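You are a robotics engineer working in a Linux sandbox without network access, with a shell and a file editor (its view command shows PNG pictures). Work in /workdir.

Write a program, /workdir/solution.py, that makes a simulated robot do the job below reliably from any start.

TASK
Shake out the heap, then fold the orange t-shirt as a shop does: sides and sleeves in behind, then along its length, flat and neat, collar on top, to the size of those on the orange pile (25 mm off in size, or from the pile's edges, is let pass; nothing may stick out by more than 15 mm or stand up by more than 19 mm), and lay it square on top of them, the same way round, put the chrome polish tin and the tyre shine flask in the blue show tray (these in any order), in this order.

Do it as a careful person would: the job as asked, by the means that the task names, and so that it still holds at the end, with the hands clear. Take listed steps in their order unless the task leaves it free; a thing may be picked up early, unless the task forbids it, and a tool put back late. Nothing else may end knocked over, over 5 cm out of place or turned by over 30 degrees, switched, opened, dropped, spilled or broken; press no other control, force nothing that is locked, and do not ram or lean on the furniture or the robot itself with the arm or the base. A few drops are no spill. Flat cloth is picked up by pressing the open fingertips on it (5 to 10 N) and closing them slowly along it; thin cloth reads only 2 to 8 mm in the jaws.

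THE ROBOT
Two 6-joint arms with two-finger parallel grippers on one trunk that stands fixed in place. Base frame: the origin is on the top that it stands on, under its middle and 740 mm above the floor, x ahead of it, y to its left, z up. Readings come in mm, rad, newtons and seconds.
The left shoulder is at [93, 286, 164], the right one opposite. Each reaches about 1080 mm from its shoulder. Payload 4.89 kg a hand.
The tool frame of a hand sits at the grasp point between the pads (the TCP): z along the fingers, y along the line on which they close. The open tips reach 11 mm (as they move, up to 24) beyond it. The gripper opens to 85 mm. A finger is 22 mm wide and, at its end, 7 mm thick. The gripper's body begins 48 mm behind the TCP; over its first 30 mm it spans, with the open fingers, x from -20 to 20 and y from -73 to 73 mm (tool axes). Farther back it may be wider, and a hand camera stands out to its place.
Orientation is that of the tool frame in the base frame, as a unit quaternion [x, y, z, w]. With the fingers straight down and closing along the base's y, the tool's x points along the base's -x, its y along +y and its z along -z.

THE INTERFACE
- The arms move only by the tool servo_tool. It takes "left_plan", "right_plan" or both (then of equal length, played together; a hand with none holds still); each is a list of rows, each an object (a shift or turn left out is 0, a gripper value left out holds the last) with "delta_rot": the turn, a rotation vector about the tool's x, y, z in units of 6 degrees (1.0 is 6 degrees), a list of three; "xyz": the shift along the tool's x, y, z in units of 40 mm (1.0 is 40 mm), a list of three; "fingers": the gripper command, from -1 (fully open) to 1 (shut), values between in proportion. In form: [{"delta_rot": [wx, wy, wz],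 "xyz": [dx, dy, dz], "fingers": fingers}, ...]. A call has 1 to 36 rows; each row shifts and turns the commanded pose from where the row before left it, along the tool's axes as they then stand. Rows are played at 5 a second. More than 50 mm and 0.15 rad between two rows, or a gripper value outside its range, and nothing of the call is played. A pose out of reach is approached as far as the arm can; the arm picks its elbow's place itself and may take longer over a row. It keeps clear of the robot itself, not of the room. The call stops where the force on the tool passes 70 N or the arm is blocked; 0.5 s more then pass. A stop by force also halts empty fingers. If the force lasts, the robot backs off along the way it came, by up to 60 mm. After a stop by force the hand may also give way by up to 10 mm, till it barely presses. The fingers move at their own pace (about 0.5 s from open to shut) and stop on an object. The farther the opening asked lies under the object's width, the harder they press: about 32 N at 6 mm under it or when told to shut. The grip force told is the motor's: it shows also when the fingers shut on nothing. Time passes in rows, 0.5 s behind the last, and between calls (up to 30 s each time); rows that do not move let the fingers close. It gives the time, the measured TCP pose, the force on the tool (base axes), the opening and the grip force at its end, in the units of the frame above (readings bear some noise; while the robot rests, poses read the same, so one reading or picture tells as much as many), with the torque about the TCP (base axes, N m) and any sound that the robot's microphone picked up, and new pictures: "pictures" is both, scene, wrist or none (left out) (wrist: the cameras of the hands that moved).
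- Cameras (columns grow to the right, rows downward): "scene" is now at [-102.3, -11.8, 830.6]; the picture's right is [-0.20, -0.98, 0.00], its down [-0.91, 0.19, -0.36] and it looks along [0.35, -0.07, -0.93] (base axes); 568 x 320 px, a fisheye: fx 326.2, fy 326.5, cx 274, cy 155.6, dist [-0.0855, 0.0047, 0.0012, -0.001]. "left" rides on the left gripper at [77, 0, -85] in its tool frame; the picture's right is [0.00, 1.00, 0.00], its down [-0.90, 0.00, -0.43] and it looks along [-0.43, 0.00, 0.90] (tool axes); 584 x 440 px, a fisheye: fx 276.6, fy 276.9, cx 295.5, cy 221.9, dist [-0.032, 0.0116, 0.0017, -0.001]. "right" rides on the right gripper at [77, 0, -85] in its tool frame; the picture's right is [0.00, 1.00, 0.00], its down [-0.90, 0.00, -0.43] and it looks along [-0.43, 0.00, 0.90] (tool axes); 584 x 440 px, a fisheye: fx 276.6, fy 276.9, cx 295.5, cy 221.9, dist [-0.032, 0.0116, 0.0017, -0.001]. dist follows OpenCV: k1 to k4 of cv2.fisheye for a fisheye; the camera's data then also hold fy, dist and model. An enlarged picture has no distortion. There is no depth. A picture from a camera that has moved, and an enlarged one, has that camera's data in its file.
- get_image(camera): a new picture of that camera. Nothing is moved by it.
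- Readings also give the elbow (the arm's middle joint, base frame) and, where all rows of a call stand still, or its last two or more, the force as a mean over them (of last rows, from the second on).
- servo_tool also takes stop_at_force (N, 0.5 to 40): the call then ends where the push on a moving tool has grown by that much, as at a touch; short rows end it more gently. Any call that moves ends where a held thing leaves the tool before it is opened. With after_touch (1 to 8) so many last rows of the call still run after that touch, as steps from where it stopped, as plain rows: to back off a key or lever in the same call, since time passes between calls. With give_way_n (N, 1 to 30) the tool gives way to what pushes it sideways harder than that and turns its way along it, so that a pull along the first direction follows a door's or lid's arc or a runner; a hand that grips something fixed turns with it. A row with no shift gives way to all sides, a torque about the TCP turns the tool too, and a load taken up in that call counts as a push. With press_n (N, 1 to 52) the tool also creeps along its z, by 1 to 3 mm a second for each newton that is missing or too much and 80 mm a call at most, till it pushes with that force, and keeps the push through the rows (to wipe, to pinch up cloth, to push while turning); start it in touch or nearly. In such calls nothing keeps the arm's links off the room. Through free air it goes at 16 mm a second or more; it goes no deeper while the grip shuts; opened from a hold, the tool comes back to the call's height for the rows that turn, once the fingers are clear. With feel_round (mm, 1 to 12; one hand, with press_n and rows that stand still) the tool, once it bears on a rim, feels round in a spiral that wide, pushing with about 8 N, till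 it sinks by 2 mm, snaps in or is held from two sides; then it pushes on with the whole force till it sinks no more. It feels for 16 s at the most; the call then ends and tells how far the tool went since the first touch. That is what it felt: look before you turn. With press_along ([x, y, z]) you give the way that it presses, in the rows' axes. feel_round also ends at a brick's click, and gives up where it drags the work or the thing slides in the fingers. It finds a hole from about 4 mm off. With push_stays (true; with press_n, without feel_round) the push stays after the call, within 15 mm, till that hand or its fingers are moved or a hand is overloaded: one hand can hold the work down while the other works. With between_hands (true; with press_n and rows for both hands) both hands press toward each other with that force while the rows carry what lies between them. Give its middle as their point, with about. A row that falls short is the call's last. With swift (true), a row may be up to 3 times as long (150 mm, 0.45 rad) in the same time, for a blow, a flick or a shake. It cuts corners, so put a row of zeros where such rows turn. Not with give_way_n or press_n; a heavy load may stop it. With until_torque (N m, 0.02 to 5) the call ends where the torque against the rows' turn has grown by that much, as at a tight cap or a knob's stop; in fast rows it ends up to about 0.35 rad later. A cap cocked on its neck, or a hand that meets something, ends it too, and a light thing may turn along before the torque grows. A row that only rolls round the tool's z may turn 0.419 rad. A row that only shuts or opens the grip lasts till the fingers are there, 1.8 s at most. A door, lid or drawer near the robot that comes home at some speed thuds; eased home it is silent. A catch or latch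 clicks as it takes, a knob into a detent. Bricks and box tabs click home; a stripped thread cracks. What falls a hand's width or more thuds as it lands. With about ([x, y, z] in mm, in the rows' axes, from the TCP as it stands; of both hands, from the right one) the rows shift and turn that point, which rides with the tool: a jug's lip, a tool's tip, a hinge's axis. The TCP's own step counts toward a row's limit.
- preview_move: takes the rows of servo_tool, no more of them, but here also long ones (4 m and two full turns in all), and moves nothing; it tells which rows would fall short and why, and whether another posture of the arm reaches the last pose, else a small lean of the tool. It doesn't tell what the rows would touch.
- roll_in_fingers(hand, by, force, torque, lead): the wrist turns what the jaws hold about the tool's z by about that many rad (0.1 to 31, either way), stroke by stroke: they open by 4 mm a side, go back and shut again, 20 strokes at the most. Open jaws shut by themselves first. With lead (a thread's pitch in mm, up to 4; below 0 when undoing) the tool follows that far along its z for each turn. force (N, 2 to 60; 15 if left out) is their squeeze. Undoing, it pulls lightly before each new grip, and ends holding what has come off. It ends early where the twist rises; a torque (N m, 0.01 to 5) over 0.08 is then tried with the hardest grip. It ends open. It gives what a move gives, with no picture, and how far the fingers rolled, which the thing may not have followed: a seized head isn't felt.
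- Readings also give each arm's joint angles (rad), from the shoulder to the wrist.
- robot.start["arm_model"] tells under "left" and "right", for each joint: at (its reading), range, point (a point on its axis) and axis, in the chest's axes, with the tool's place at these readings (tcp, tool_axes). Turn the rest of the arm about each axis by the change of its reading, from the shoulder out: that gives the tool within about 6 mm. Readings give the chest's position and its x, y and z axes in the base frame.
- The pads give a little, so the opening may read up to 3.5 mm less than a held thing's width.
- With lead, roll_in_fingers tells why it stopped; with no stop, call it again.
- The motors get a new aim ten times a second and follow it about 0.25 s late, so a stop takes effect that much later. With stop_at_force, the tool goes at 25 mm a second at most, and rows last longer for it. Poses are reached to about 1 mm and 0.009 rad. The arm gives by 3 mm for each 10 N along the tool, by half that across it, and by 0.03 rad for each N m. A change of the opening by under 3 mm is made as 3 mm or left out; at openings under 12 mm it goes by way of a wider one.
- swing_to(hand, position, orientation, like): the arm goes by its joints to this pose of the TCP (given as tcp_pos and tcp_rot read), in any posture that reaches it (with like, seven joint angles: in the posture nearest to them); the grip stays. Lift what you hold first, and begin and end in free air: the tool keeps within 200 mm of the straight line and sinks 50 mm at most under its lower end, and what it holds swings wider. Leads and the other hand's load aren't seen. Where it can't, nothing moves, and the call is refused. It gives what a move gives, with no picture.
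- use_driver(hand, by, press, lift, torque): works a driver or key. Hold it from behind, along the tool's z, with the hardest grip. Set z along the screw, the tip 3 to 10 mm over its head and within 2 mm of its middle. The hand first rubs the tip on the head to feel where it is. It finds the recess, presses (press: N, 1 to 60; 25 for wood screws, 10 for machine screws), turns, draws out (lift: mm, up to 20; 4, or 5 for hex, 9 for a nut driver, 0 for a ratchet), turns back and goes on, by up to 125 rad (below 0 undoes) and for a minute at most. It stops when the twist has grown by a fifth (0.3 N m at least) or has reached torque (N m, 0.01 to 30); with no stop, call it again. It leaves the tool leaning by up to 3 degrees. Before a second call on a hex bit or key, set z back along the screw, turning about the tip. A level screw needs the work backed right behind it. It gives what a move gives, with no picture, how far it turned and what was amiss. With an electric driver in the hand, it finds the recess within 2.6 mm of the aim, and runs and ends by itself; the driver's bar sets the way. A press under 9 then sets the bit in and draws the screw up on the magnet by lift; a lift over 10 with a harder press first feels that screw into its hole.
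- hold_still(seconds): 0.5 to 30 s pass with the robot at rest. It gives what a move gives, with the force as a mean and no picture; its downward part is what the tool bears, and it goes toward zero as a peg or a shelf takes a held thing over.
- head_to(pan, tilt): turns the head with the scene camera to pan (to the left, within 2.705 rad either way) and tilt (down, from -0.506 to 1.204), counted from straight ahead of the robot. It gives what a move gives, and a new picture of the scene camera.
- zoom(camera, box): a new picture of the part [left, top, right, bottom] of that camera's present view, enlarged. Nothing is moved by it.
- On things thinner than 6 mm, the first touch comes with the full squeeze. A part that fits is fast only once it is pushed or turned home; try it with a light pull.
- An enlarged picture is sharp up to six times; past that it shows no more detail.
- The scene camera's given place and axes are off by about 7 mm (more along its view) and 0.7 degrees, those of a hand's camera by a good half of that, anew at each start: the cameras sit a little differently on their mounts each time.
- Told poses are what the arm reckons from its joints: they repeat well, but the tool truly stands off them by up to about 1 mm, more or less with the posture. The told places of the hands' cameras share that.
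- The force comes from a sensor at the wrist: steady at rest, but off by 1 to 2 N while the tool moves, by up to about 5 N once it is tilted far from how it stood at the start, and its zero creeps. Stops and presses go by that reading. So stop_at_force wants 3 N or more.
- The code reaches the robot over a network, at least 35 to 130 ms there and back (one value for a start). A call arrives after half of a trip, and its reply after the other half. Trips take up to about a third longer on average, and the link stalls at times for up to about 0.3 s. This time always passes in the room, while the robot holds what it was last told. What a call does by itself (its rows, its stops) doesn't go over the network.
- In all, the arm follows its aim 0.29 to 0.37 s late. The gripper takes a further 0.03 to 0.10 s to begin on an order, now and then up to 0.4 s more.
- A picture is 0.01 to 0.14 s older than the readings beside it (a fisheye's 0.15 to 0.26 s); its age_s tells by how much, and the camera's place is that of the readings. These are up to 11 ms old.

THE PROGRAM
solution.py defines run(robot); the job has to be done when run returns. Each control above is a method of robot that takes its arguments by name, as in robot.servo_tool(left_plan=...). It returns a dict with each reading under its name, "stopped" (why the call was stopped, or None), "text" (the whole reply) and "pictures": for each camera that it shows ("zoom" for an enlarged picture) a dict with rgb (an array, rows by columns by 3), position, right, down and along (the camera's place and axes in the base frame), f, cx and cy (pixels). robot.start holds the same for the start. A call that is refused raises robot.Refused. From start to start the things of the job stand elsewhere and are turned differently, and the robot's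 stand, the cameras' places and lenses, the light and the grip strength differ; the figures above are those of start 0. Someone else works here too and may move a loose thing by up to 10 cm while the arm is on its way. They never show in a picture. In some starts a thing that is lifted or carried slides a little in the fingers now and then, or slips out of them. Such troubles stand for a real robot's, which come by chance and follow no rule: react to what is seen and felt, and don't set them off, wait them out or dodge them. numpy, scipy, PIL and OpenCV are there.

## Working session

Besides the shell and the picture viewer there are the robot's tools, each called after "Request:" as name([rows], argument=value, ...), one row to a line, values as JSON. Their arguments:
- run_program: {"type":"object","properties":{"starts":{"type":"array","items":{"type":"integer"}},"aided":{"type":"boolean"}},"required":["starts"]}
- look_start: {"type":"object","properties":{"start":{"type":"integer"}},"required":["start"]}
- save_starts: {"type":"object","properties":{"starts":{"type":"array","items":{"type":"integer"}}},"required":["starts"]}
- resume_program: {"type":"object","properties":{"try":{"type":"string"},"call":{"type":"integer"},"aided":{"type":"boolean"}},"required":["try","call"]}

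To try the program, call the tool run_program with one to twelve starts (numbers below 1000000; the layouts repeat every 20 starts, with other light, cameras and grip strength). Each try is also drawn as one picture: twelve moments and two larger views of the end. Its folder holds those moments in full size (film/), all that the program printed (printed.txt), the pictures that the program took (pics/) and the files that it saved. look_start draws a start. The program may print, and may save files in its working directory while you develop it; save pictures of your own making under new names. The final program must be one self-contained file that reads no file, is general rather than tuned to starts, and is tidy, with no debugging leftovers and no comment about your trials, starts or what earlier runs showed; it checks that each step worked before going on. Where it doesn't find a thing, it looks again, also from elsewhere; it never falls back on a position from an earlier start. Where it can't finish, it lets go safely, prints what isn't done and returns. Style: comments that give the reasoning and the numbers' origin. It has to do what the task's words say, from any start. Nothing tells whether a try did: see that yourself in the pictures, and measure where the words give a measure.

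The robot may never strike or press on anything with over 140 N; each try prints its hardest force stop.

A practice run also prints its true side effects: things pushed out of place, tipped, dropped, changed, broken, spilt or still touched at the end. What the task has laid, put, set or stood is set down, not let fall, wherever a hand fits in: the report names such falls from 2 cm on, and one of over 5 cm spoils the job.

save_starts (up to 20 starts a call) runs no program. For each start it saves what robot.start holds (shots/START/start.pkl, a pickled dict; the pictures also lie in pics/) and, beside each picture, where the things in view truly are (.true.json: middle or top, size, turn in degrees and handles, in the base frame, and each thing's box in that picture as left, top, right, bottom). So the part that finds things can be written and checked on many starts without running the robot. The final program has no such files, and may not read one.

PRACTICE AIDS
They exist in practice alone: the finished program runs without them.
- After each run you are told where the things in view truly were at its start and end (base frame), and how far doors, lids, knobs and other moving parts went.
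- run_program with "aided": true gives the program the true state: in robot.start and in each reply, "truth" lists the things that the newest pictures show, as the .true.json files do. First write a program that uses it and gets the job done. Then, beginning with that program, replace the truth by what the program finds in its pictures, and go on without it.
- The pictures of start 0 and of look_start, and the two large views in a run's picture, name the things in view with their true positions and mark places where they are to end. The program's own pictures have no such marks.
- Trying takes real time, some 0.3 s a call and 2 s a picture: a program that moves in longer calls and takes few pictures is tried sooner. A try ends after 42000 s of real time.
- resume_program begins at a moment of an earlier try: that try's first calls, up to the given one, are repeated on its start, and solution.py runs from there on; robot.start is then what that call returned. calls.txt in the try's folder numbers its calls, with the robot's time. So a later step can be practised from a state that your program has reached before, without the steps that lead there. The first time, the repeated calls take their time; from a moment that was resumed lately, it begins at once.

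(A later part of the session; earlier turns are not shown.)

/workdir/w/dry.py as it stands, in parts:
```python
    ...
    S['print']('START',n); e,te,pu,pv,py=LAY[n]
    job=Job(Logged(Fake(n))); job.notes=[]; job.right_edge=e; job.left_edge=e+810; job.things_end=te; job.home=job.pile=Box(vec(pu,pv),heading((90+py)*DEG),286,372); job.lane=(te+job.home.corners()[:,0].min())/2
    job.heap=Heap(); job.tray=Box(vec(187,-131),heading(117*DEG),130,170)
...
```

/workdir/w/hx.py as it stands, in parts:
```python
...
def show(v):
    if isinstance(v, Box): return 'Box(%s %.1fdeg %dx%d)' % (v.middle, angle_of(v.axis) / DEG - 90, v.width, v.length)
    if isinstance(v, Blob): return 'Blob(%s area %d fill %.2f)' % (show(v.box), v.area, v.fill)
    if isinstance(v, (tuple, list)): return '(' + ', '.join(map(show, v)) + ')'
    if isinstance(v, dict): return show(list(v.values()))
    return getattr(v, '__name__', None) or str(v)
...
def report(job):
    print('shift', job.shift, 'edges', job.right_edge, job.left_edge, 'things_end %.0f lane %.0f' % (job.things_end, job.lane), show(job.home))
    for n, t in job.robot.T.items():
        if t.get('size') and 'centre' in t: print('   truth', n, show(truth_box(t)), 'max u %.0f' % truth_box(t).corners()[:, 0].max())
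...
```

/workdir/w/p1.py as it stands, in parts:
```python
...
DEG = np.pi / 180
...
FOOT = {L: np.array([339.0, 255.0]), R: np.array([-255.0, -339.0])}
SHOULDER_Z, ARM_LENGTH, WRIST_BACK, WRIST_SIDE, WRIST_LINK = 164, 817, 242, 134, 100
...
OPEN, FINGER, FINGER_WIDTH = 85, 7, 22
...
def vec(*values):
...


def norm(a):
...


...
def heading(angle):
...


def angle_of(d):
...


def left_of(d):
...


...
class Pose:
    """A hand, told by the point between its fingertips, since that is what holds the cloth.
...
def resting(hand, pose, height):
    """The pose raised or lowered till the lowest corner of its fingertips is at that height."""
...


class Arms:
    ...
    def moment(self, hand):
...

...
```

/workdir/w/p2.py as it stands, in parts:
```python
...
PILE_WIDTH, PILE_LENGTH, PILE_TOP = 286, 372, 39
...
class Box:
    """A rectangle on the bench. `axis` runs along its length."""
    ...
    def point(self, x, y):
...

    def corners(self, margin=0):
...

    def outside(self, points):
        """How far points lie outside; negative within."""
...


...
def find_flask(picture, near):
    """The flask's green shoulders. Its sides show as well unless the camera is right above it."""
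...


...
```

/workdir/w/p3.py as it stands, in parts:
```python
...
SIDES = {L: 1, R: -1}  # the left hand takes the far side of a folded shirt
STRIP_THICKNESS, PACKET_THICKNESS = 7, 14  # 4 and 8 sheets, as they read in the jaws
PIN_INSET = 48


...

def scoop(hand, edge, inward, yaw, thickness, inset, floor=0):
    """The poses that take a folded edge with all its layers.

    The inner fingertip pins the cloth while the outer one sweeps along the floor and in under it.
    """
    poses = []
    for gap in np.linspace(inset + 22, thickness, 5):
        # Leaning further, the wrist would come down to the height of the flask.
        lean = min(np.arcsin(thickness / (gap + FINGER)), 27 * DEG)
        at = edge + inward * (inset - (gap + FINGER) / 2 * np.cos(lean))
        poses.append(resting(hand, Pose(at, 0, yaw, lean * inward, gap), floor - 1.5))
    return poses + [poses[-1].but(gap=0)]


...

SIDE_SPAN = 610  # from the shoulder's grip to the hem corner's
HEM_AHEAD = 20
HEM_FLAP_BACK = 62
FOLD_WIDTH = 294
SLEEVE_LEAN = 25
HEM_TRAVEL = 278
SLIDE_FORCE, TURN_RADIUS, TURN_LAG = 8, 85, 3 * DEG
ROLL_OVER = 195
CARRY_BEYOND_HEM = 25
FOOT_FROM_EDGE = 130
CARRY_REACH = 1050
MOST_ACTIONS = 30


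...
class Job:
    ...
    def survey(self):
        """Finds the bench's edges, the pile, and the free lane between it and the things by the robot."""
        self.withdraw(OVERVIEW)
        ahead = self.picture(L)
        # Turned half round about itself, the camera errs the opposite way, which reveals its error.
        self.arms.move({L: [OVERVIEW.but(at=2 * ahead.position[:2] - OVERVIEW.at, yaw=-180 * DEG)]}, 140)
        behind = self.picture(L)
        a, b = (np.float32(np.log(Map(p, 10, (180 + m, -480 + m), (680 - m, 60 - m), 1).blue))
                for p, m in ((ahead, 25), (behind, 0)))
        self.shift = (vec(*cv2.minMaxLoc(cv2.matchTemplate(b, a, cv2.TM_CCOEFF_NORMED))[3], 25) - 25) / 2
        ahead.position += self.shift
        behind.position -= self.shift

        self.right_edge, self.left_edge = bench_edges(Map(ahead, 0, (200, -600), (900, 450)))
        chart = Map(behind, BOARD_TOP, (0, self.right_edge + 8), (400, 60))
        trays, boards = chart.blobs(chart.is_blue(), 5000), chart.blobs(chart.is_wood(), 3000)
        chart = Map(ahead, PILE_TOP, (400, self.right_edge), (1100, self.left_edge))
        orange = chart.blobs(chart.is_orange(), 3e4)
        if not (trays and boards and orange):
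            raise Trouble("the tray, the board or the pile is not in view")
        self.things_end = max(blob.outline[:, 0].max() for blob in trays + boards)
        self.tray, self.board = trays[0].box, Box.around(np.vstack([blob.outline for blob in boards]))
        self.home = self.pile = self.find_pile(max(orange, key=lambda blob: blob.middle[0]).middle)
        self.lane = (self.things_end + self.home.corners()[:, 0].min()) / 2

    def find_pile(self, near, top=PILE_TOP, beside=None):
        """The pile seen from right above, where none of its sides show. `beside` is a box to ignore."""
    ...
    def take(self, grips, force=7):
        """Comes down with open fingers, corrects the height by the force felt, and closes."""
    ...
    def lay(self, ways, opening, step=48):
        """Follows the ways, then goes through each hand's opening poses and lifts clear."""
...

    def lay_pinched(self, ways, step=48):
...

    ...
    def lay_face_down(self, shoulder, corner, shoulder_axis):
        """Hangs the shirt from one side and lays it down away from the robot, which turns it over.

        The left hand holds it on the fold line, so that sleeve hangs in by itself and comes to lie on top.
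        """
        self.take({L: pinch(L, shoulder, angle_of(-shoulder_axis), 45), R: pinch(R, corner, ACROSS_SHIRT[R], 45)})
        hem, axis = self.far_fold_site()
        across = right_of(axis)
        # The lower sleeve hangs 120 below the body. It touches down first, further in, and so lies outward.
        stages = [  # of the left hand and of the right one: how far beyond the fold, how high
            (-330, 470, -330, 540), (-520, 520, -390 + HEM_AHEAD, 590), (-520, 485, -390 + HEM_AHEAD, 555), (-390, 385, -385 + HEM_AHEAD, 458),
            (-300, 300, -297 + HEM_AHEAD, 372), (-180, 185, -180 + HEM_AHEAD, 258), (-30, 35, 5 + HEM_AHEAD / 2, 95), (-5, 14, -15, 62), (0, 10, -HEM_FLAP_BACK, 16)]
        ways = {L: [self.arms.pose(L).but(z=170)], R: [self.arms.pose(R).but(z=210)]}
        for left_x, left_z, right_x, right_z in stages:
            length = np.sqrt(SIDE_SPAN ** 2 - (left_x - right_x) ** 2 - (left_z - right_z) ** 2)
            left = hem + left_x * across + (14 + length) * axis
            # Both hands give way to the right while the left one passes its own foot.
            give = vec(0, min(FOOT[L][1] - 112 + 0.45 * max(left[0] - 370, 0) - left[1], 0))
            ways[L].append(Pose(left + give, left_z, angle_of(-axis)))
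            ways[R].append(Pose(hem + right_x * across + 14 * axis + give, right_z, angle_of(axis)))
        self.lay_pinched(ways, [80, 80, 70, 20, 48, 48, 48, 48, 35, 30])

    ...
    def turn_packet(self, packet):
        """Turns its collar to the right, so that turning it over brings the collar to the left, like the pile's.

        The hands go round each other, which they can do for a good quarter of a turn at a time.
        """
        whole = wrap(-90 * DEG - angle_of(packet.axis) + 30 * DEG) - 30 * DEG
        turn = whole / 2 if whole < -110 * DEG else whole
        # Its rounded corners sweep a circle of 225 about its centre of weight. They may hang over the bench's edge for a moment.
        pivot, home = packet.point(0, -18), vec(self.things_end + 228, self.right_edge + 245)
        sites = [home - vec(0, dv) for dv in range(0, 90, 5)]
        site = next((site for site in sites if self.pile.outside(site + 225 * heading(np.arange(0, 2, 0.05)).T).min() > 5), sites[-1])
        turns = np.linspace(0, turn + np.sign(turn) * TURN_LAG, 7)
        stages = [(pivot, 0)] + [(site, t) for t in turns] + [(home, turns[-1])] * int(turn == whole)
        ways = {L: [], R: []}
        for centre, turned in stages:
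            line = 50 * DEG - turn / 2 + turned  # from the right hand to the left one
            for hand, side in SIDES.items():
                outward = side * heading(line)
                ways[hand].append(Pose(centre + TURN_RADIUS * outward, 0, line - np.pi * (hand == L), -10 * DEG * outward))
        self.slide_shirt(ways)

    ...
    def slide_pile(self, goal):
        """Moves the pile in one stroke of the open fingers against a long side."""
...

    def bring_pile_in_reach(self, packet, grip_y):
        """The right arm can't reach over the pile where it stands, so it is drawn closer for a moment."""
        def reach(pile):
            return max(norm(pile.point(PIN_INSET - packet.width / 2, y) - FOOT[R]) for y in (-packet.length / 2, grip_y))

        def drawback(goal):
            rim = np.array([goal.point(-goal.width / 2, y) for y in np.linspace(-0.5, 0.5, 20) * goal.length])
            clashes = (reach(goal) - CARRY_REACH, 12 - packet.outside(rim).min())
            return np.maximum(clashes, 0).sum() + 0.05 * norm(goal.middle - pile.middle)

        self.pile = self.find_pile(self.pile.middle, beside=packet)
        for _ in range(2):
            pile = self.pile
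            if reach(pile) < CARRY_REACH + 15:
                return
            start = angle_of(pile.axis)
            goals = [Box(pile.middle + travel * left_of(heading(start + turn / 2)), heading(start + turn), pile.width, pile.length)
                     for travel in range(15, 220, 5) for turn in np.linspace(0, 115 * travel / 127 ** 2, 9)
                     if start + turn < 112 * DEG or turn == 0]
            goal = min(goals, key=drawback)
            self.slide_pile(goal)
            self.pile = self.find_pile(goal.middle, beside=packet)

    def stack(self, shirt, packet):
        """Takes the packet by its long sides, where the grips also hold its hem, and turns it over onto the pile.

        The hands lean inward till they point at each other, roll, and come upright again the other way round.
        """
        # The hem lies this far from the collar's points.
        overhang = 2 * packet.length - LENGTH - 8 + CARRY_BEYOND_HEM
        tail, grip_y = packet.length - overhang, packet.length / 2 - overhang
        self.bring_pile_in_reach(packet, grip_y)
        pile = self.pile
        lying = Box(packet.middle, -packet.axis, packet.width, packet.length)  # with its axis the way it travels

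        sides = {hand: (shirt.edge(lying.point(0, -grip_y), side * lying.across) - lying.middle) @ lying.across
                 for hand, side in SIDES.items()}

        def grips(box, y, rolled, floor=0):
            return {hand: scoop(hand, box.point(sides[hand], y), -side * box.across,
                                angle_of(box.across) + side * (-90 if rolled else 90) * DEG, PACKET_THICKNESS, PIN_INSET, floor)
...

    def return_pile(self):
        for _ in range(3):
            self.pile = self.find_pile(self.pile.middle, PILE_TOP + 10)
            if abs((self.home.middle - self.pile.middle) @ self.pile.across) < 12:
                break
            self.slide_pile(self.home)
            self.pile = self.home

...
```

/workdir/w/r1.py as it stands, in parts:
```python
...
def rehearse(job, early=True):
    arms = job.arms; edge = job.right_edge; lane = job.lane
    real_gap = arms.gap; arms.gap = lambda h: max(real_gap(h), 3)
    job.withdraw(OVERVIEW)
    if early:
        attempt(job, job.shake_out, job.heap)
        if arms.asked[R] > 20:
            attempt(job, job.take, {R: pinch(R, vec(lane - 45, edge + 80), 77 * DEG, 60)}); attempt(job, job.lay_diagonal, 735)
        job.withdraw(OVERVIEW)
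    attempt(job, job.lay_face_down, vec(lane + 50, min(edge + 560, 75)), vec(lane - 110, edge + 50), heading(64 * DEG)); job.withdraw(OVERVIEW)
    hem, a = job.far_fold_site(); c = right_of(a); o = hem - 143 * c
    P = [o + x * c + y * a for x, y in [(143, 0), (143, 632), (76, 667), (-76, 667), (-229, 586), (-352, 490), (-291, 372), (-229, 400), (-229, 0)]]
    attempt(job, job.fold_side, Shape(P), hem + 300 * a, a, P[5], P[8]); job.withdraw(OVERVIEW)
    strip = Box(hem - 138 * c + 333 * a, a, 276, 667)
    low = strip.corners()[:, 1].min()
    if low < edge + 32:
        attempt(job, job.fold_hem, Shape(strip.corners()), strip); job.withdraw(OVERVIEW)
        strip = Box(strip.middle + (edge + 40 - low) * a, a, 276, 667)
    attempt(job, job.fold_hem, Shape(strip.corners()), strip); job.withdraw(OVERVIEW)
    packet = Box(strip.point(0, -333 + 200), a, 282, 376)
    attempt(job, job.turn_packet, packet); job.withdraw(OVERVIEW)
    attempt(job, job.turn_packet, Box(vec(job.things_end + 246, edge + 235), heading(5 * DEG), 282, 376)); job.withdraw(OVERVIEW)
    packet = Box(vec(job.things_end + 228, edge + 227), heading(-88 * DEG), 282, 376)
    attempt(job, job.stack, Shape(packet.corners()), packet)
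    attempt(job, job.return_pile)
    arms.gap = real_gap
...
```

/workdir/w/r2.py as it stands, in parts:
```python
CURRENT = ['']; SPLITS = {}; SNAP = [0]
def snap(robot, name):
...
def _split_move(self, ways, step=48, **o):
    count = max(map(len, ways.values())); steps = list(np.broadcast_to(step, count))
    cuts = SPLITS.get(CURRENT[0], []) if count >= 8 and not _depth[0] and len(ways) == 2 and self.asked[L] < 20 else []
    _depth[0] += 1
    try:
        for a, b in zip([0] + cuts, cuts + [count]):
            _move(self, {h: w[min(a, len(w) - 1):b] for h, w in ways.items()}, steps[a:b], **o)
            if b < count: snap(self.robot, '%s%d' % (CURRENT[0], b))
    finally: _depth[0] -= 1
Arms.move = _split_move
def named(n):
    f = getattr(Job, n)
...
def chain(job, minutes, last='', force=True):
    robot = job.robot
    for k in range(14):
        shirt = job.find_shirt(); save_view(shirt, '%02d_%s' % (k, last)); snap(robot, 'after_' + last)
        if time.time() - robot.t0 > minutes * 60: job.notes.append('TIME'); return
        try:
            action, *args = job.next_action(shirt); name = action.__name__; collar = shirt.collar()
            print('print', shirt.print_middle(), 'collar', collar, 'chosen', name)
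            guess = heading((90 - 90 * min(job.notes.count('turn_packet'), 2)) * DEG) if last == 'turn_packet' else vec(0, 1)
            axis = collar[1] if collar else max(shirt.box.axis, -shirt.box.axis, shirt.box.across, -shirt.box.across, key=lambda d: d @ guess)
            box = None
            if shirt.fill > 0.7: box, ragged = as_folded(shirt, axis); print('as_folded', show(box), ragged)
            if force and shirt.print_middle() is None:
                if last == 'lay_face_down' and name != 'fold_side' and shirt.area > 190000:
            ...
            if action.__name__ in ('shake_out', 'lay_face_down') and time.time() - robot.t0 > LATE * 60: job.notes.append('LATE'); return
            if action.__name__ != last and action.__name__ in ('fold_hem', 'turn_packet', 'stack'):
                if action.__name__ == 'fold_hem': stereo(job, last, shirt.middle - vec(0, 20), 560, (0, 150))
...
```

View /workdir/w/t.png

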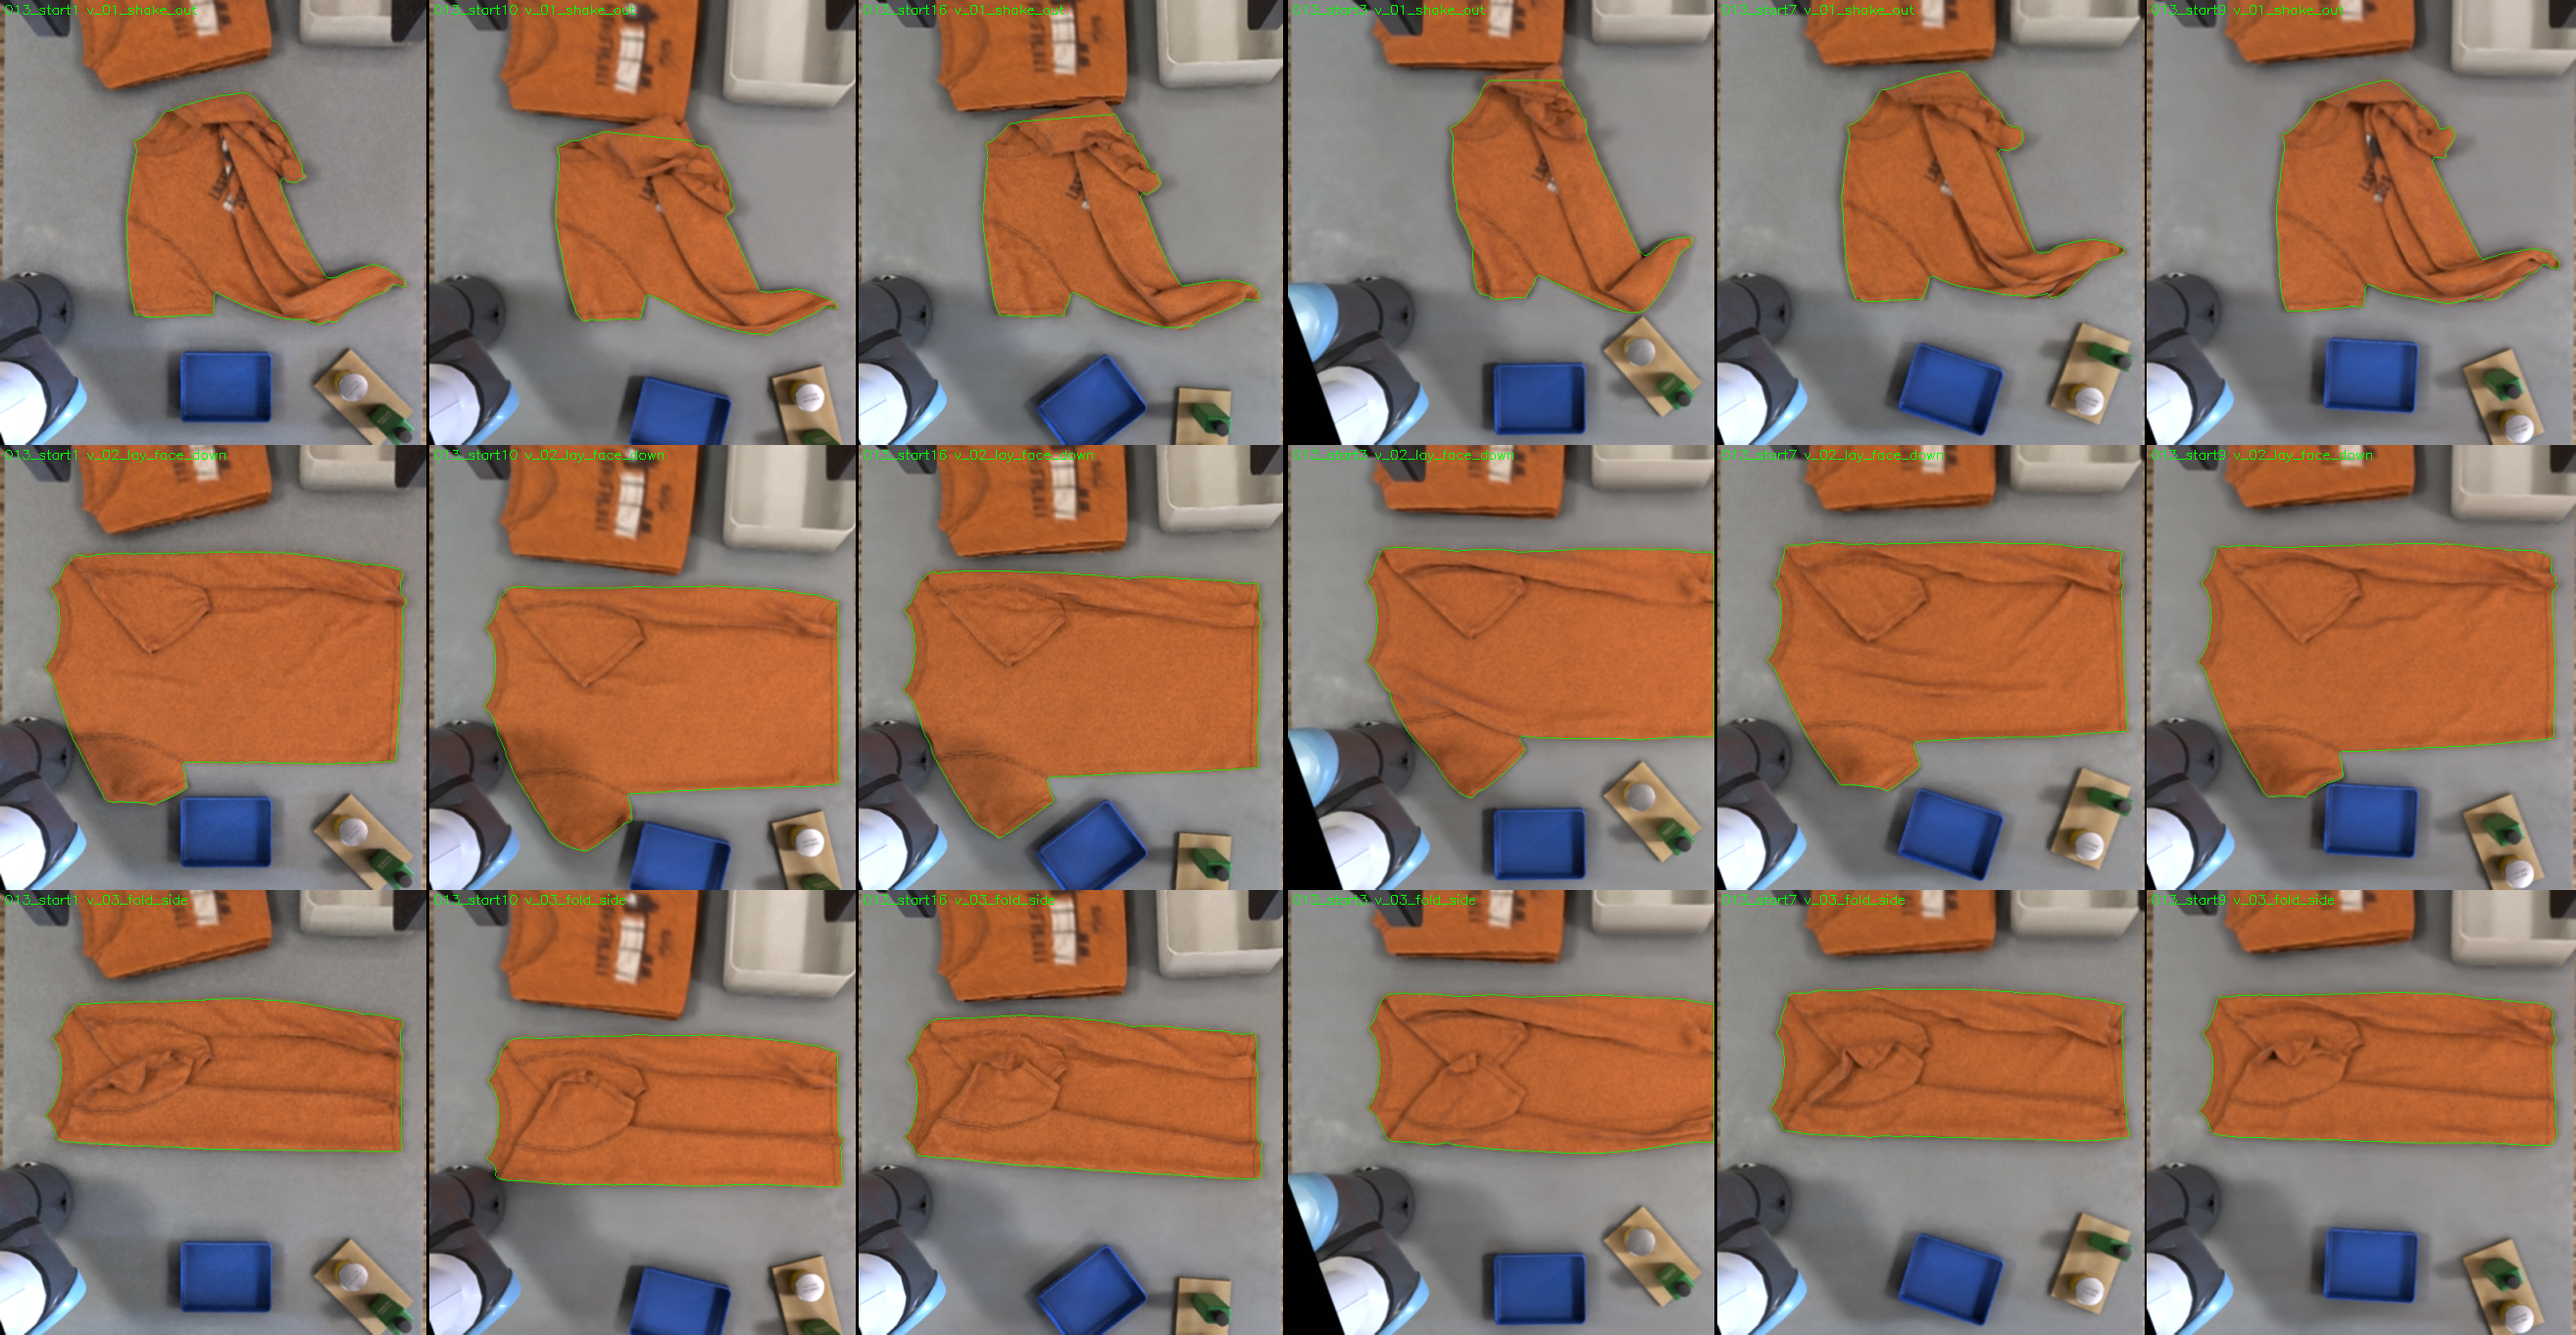

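```bash
cd /workdir; cp w/p3.py w/p3_013.py; python3 - <<'EOF'
s=open('w/p3.py').read()
def rep(a,b,cnt=1):
    global s
    assert s.count(a)==cnt,(a,s.count(a)); s=s.replace(a,b)
rep("STRIP_THICKNESS, PACKET_THICKNESS = 7, 14  # 4 and 8 sheets, as they read in the jaws\nPIN_INSET = 48\n","STRIP_THICKNESS, PACKET_THICKNESS = 7, 10.5  # 4 sheets lying, and 8 under a fingertip\n")
rep('''def scoop(hand, edge, inward, yaw, thickness, inset, floor=0):''','''def scoop(hand, edge, inward, yaw, thickness, inset):''')
rep('''    poses = []
    for gap in np.linspace(inset + 22, thickness, 5):''','''    poses = []
    # Where the jaws don't open far enough, the outer one comes down on the edge's two sheets.
    floor = 2.5 * (inset > OPEN + 3)
    for gap in np.linspace(min(inset + 22, OPEN), thickness, 5):''')
rep("lean = min(np.arcsin(thickness / (gap + FINGER)), 27 * DEG)","lean = min(np.arcsin((thickness - floor) / (gap + FINGER)), 27 * DEG)")
rep('''SIDE_SPAN = 610  # from the shoulder's grip to the hem corner's
HEM_AHEAD = 20
HEM_FLAP_BACK = 62
FOLD_WIDTH = 294
SLEEVE_LEAN = 25
HEM_TRAVEL = 278
''','''SIDE_SPAN = 612  # from the shoulder's grip to the hem corner's
HEM_AHEAD = 20
HEM_OUT = 30
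HEM_FLAP_BACK = 55
FOLD_WIDTH = 294
SLEEVE_LEAN = 50
HEM_TRAVEL = 284
''')
rep('''ROLL_OVER = 195
CARRY_BEYOND_HEM = 25
FOOT_FROM_EDGE = 130
CARRY_REACH = 1050
''','''FOOT_FROM_EDGE = 130
CARRY_X, HEM_PIN, CARRY_FORCE, LANDING, PLACE_AHEAD, SWEEP_Z = 103, 26, 10, 0, 5, 17
CARRY_REACH, MOST_SWING = 980, 24.5 * DEG
''')
rep('''        self.home = self.pile = self.find_pile(''','''        flask = find_flask(behind, self.board.middle)
        self.flask_end = flask.corners()[:, 0].max() if flask else self.things_end
        self.home = self.pile = self.find_pile(''')
rep('''        stages = [  # of the left hand and of the right one: how far beyond the fold, how high
            (-330, 470, -330, 540), (-520, 520, -390 + HEM_AHEAD, 590), (-520, 485, -390 + HEM_AHEAD, 555), (-390, 385, -385 + HEM_AHEAD, 458),
            (-300, 300, -297 + HEM_AHEAD, 372), (-180, 185, -180 + HEM_AHEAD, 258), (-30, 35, 5 + HEM_AHEAD / 2, 95), (-5, 14, -15, 62), (0, 10, -HEM_FLAP_BACK, 16)]
''','''        back = max(-590, 110 - hem[0])
        stages = [  # of the left hand and of the right one: how far beyond the fold, how high
            (-330, 470, -330, 540), (back, 530, -440, 600), (back, 510, -440, 585), (-500, 478, -410, 550), (-400, 398, -370, 470),
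            (-300, 302, -297 + HEM_AHEAD, 372), (-180, 185, -180 + HEM_AHEAD, 258), (-35, 40, HEM_OUT - 15, 100), (-8, 16, HEM_OUT, 58),
            (0, 11, -12, 42), (0, 10, -HEM_FLAP_BACK, 14)]
''')
rep("self.lay_pinched(ways, [80, 80, 70, 20, 48, 48, 48, 48, 35, 30])","self.lay_pinched(ways, [80, 80, 70, 12, 40, 48, 48, 48, 48, 35, 40, 35])")
rep('''        pivot, home = packet.point(0, -18), vec(self.things_end + 228, self.right_edge + 245)
        sites = [home - vec(0, dv) for dv in range(0, 90, 5)]
''','''        pivot = packet.point(0, -18)
        sites = [vec(self.things_end + 228, self.right_edge + dv) for dv in range(245, 155, -5)]
        # In the end it leaves all the room it can to the pile, and to the right hand's camera by the flask.
        home = vec(max(self.things_end + 165, self.flask_end + 222), self.right_edge + 226)
''')
a=s.index("    def bring_pile_in_reach"); b=s.index("    def return_pile")
s=s[:a]+'''    def bring_pile_in_reach(self, packet, grip_y):
        """The right arm can't reach over the pile where it stands, so it is drawn closer for a moment."""
        def strain(pile):
            landing, end = (pile.point(-CARRY_X, y) - FOOT[R] for y in (-pile.length / 2, grip_y))
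            # The last term asks for room to lean the hand back by 10 degrees.
            return np.maximum([norm(landing) - CARRY_REACH, norm(end) - CARRY_REACH,
                               norm(end) * (angle_of(end) - MOST_SWING) + 42], 0).sum()

        def drawback(goal):
            rim = np.array([goal.point(-goal.width / 2, y) for y in np.linspace(-0.5, 0.5, 20) * goal.length])
            return strain(goal) + 10 * max(14 - packet.outside(rim).min(), 0) + 0.05 * norm(goal.middle - self.pile.middle)

        self.pile = self.find_pile(self.pile.middle, beside=packet)
        for _ in range(2):
            pile, start = self.pile, angle_of(self.pile.axis)
            goals = [Box(pile.middle + travel * left_of(heading(start + turn / 2)), heading(start + turn), pile.width, pile.length)
                     for travel in range(15, 260, 5) for turn in np.linspace(0, 90 * travel / 127 ** 2, 13)
                     if start + turn < 115 * DEG or turn == 0]
            goal = min(goals, key=drawback)
            if strain(pile) < strain(goal) + 30:
                return
            self.slide_pile(goal)
            self.pile = self.find_pile(goal.middle, beside=packet)

    def stack(self, shirt, packet):
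        """Takes the packet by its shoulders, together with its hem, and lays it on the pile fold first.

        Hung up and laid down the other way, it is turned over.
        """
        # The shorter the packet, the nearer its hem lies to the collar's points.
        tail = 650 - packet.length - HEM_PIN
        grip_y = tail - packet.length / 2
        self.bring_pile_in_reach(packet, grip_y)
        pile = self.pile
        lying = Box(packet.middle, -packet.axis, packet.width, packet.length)  # with its axis the way it travels
        grips = {}
        for hand, side in SIDES.items():
            pin = lying.point(side * CARRY_X, -grip_y)
            edge = shirt.edge(pin, packet.axis)
            grips[hand] = scoop(hand, edge, lying.axis, angle_of(lying.across) - np.pi * (hand == L), PACKET_THICKNESS, norm(pin - edge))
        self.take(grips, CARRY_FORCE)

        # The right wrist gets only so far before it meets the left upper arm; from there on the hands lean ahead.
        normal = left_of(heading(MOST_SWING))
        wrist_y = (FOOT[R] - pile.point(-CARRY_X - 25, 0)) @ normal / (pile.axis @ normal)

        def over_pile(y, z, most_back, gap=None):
            return pile, y, PILE_TOP + z, max(np.arcsin(np.clip((y - wrist_y) / WRIST_BACK, -0.7, 0.7)), -most_back * DEG), 7, gap

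        landing, end = LANDING - packet.length / 2, grip_y + PLACE_AHEAD
        stages = [  # over which box, where along it, how high, the lean that way, the lean that keeps the wrists apart, the opening
            (lying, 25 - grip_y, 80, 20 * DEG, 0, None), (lying, 110 - grip_y, tail - 40, 10 * DEG, 3, None),
            (lying, 170 - grip_y, tail + PILE_TOP + 60, 0, 7, None), over_pile(landing, tail + 50, 0), over_pile(landing, tail + 5, 0),
            over_pile(end - 110, 120, 20), over_pile(end - 35, 55, 25), over_pile(end, 18, 25)]
        # Opened, the hands go on over the collar end, so that the rear fingers stroke it flat.
        opening = [over_pile(end + dy, 0, 15, gap) for dy, gap in ((12, 40), (28, 75), (34, 75), (80, 75), (130, 75))]
        ways, release = {}, {}
        for hand, side in SIDES.items():
            poses = [Pose(box.point(side * CARRY_X, y), z, angle_of(box.across) - np.pi * (hand == L),
                          lean * box.axis - side * apart * DEG * box.across, gap) for box, y, z, lean, apart, gap in stages + opening]
            ways[hand], release[hand] = poses[:len(stages)], []
            for pose in poses[len(stages):]:
                rear_rise = -(pose.gap + FINGER) * (pose.lean @ pile.axis)
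                release[hand].append(resting(hand, pose, PILE_TOP + max(SWEEP_Z - max(rear_rise, 0), 3)))
        self.lay(ways, release, [40, 48, 48, 40, 20, 45, 35, 25])

'''+s[b:]
open('w/p3.py','w').write(s)
r=open('w/r1.py').read()
r=r.replace("packet = Box(vec(job.things_end + 228, edge + 227), heading(-88 * DEG), 282, 376)","packet = Box(vec(job.things_end + 165, edge + 208), heading(-88 * DEG), 282, 360)")
open('w/r1.py','w').write(r)
d=open('w/dry.py').read()
d=d.replace("job.things_end=te;","job.things_end=te; job.flask_end=te-100;")
open('w/dry.py','w').write(d)
EOF
python3 w/dry.py 1 0 3 17 18 7; grep -E 'START|IKFAIL|JUMP|CLOSE|TROUBLE|== (lay_face|stack|slide_pile|turn_p|fold_)' /tmp/dry/log.txt | cut -c1-130 | uniq | head -150
```

```text
START 1
== lay_face_down ([556.1  65. ], [ 396.1 -445. ], [0.4 0.9]) min 0.0
== fold_side (<Shape object at 0x7fa286fa9550>, [ 700. -155.], [0. 1.], [205.  35.], [ 328. -455.]) min 0.0
== fold_hem (<Shape object at 0x7fa290556850>, Box([ 562. -122.] 0.0deg 276x667)) min 0.0
== turn_packet (Box([ 562. -255.] 0.0deg 282x376)) min 0.0
== turn_packet (Box([ 521. -260.] -85.0deg 282x376)) min 0.0
== stack (<Shape object at 0x7fa290556850>, Box([ 440. -287.] -178.0deg 282x360)) min 0.0
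== slide_pile (Box([770.6 -33.5] 14.0deg 286x372)) min 0.0
   CLOSE 67 upper w1 row 32 of 36
   CLOSE 71 upper w1 row 0 of 6
== slide_pile (Box([921.   4.] 14.0deg 286x372)) min 0.0
START 0
== lay_face_down ([532.5  75. ], [ 372.5 -395. ], [0.4 0.9]) min 0.0
== fold_side (<Shape object at 0x7fa286f2cd60>, [ 680. -145.], [0. 1.], [185.  45.], [ 308. -445.]) min 0.0
== fold_hem (<Shape object at 0x7fa286f2cd60>, Box([ 542. -112.] 0.0deg 276x667)) min 0.0
== fold_hem (<Shape object at 0x7fa286f316d0>, Box([542.  -71.5] 0.0deg 276x667)) min 0.0
== turn_packet (Box([ 542.  -204.5] 0.0deg 282x376)) min 0.0
== turn_packet (Box([ 504. -210.] -85.0deg 282x376)) min 0.0
== stack (<Shape object at 0x7fa286fbc270>, Box([ 423. -237.] -178.0deg 282x360)) min 0.0
== slide_pile (Box([737.6  -3.4] 24.5deg 286x372)) min 0.0
== slide_pile (Box([850.  21.] 0.0deg 286x372)) min 0.0
START 3
== lay_face_down ([615.9  75. ], [ 455.9 -345. ], [0.4 0.9]) min 0.0
   JUMP left 3 [ 0.3  0.1 -0.2 -0.1  0.   0.7]
   JUMP left 4 [ 0.3  0.1 -0.2 -0.1 -0.   0.7]
== fold_side (<Shape object at 0x7fa286fbc270>, [ 730. -105.], [0. 1.], [235.  85.], [ 358. -405.]) min 0.0
== fold_hem (<Shape object at 0x7fa290941950>, Box([592. -72.] 0.0deg 276x667)) min 0.0
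== fold_hem (<Shape object at 0x7fa290941950>, Box([592.  -21.5] 0.0deg 276x667)) min 0.0
== turn_packet (Box([ 592.  -154.5] 0.0deg 282x376)) min 0.0
== turn_packet (Box([ 583. -160.] -85.0deg 282x376)) min 0.0
== stack (<Shape object at 0x7fa29090f5c0>, Box([ 502. -187.] -178.0deg 282x360)) min 0.0
== slide_pile (Box([788.   44.9] 19.6deg 286x372)) min 0.0
   CLOSE 72 upper w1 row 32 of 36
== slide_pile (Box([941.  70.] -1.0deg 286x372)) min 0.0
START 17
== lay_face_down ([496.7  65. ], [ 336.7 -445. ], [0.4 0.9]) min 0.0
== fold_side (<Shape object at 0x7fa29090ff20>, [ 619.1 -175.7], [-0.1  1. ], [112.  -20.7], [ 268.9 -500.9]) min 0.0
== fold_hem (<Shape object at 0x7fa290963770>, Box([ 479.1 -152.4] 4.0deg 276x667)) min 0.0
== fold_hem (<Shape object at 0x7fa290963770>, Box([ 476.3 -112.8] 4.0deg 276x667)) min 0.0
== turn_packet (Box([ 485.6 -245.5] 4.0deg 282x376)) min 0.0
== turn_packet (Box([ 486. -260.] -85.0deg 282x376)) min 0.0
== stack (<Shape object at 0x7fa286f1b6c0>, Box([ 405. -287.] -178.0deg 282x360)) min 0.0
== slide_pile (Box([726.  -36.1] 22.8deg 286x372)) min 0.0
== slide_pile (Box([815. -23.] -6.0deg 286x372)) min 0.0
START 18
== lay_face_down ([580.9  65. ], [ 420.9 -445. ], [0.4 0.9]) min 0.0
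== fold_side (<Shape object at 0x7fa290552690>, [ 688.2 -137.9], [-0.1  1. ], [171.6 -18.7], [ 361.6 -486.8]) min 0.0
== fold_hem (<Shape object at 0x7fa2905513d0>, Box([ 547.  -124.4] 8.0deg 276x667)) min 0.0
== fold_hem (<Shape object at 0x7fa290fc7490>, Box([ 544.4 -105.7] 8.0deg 276x667)) min 0.0
== turn_packet (Box([ 562.9 -237.4] 8.0deg 282x376)) min 0.0
== turn_packet (Box([ 583. -260.] -85.0deg 282x376)) min 0.0
== stack (<Shape object at 0x7fa290fc7490>, Box([ 502. -287.] -178.0deg 282x360)) min 0.0
== slide_pile (Box([776.1  -8. ] 20.3deg 286x372)) min 0.0
   CLOSE 70 upper w1 row 31 of 36
   CLOSE 74 upper w1 row 0 of 5
== slide_pile (Box([916.  -4.] -17.0deg 286x372)) min 0.0
START 7
== lay_face_down ([605.7  65. ], [ 445.7 -445. ], [0.4 0.9]) min 0.0
== fold_side (<Shape object at 0x7fa286fe2670>, [ 730. -155.], [0. 1.], [235.  35.], [ 358. -455.]) min 0.0
== fold_hem (<Shape object at 0x7fa286fe2670>, Box([ 592. -122.] 0.0deg 276x667)) min 0.0
== turn_packet (Box([ 592. -255.] 0.0deg 282x376)) min 0.0
== turn_packet (Box([ 566. -260.] -85.0deg 282x376)) min 0.0
== stack (<Shape object at 0x7fa286ff1e20>, Box([ 485. -287.] -178.0deg 282x360)) min 0.0
== slide_pile (Box([778.9 -48.2] 13.1deg 286x372)) min 0.0
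   CLOSE 63 upper w1 row 31 of 36
   CLOSE 70 upper w1 row 0 of 6
== slide_pile (Box([947. -23.] 4.0deg 286x372)) min 0.0
```

```bash
cd /workdir; sed -i 's/980, 24.5 \* DEG/980, 24 * DEG/' w/p3.py; python3 - <<'EOF'
r=open('w/r2.py').read()
r=r.replace("""            if b < count: snap(self.robot, '%s%d' % (CURRENT[0], b))
""","""            if b < count: snap(self.robot, '%s%d' % (CURRENT[0], b))
            if b < count and CURRENT[0] == 'stack' and b > 6:
                for h in ways: cv2.imwrite('g_%02d_%s.png' % (SNAP[0], h), self.robot.get_image(camera=h)['pictures'][h]['rgb'][:, :, ::-1])
""")
r=r.replace("""            if action.__name__ != last and action.__name__ in ('fold_hem', 'turn_packet', 'stack'):""","""            if action.__name__ != last and action.__name__ in ('stack',):""")
open('w/r2.py','w').write(r)
h=open('w/hx.py').read()
h=h.replace("'things_end %.0f lane %.0f' % (job.things_end, job.lane)","'things_end %.0f lane %.0f flask_end %.0f' % (job.things_end, job.lane, job.flask_end)")
h=h.replace("    if isinstance(v, Box): return","    if isinstance(v, Pose): return 'P'\n    if isinstance(v, Box): return")
open('w/hx.py','w').write(h)
EOF
cat > w/v14.py <<'EOF'
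SPLITS.update({'stack': [4, 8, 11]})
REHEARSE = []; MINUTES = 85; LATE = 45
VARIANTS = {1: dict(), 7: dict(LANDING=-20, HEM_TRAVEL=295), 3: dict(), 9: dict(SWEEP_Z=22, HEM_OUT=45),
            18: dict(CARRY_X=113, HEM_PIN=20), 0: dict(LANDING=15, HEM_OUT=15)}
EOF
cat w/p1.py w/p2.py w/p3.py w/hx.py w/r1.py w/r2.py w/v14.py > solution.py; python3 -c "
import runpy,os; os.chdir('/tmp/dry'); runpy.run_path('/workdir/solution.py')"; python3 w/dry.py 1 3 7 18; grep -E 'START|IKFAIL|JUMP|CLOSE|TROUBLE' /tmp/dry/log.txt | cut -c1-130 | uniq; grep -A14 '== stack' /tmp/dry/log.txt | head -16 | cut -c1-200
```

```text
START 1
START 3
   JUMP left 3 [ 0.3  0.1 -0.2 -0.1  0.   0.7]
   JUMP left 4 [ 0.3  0.1 -0.2 -0.1 -0.   0.7]
START 7
   CLOSE 72 upper w1 row 31 of 36
START 18
== stack (<Shape object at 0x7eff0c806850>, Box([ 440. -287.] -178.0deg 282x360)) min 0.0
 28 servo_tool  6 wall   0.0 t=68.8 | L [938.   4. 440.] y0 l0 w85.0 g0 F[ 0.1 -0.2 -0.1] | R [  60. -480.  390.] y45 l0 w85.0 g0 F[-0.2 -0.1 -0.2] 
== slide_pile (Box([757.8 -43.6] 18.5deg 286x372)) min 0.0
 29 servo_tool  5 wall   0.0 t=70.4 | L [1091.9   54.3   80. ] y13 l0 w85.0 g0 F[ 0.1 -0.2 -0.1] 
 30 servo_tool 24 wall   0.0 t=75.8 | L [924.2  20.1  90. ] y18 l0 w85.0 g0 F[ 0.1 -0.2 -0.1] 
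 31 servo_tool  4 wall   0.0 t=77.2 | L [774.8 -43.6 440. ] y0 l0 w85.0 g0 F[ 0.1 -0.2 -0.1] | R [  60. -480.  390.] y45 l0 w85.0 g0 F[-0.2 -0.1 -0.2] 
 32 servo_tool 10 wall   0.0 t=79.8 | L [ 547.5 -413.2   60.3] y-178 l4 w85.0 g0 F[ 0.1 -0.2 -0.1] | R [ 341.6 -420.3   60.3] y2 l4 w85.0 g0 F[-0.2 -0.1 -0.2] 
 33 servo_tool  2 wall   0.0 t=80.8 | L [ 547.5 -413.2    5.3] y-178 l4 w85.0 g0 F[ 0.1 -0.2 -0.1] | R [ 341.6 -420.3    5.3] y2 l4 w85.0 g0 F[-0.2 -0.1 -0.2] 
 34 servo_tool  7 wall   0.0 t=82.8 | L [ 546.1 -375.1    3.9] y-178 l27 w3.0 g0 F[ 0.1 -0.2 -0.1] | R [ 340.3 -382.3    3.9] y2 l27 w3.0 g0 F[-0.2 -0.1 -0.2] 
 35 servo_tool 36 wall   0.1 t=90.6 | L [818.3 100.1  55.2] y-161 l7 w75.0 g0 F[ 0.1 -0.2 -0.1] | R [623.   34.6  55.9] y18 l12 w75.0 g0 F[-0.2 -0.1 -0.2] 
 36 servo_tool  7 wall   0.0 t=92.6 | L [785.9 196.8 118.5] y-161 l22 w75.0 g0 F[ 0.1 -0.2 -0.1] | R [590.5 131.3 120. ] y19 l27 w75.0 g0 F[-0.2 -0.1 -0.2] 
== return_pile () min 0.0
 37 servo_tool 10 wall   0.0 t=95.2 | L [774.8 -43.6 440. ] y0 l0 w85.0 g0 F[ 0.1 -0.2 -0.1] | R [  60. -480.  390.] y44 l0 w85.0 g0 F[-0.2 -0.1 -0.2] 
== slide_pile (Box([921.   4.] 14.0deg 286x372)) min 0.0
 38 servo_tool  5 wall   0.0 t=96.8 | L [586.6 -93.1  80. ] y18 l20 w85.0 g0 F[ 0.1 -0.2 -0.1] 
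--
```

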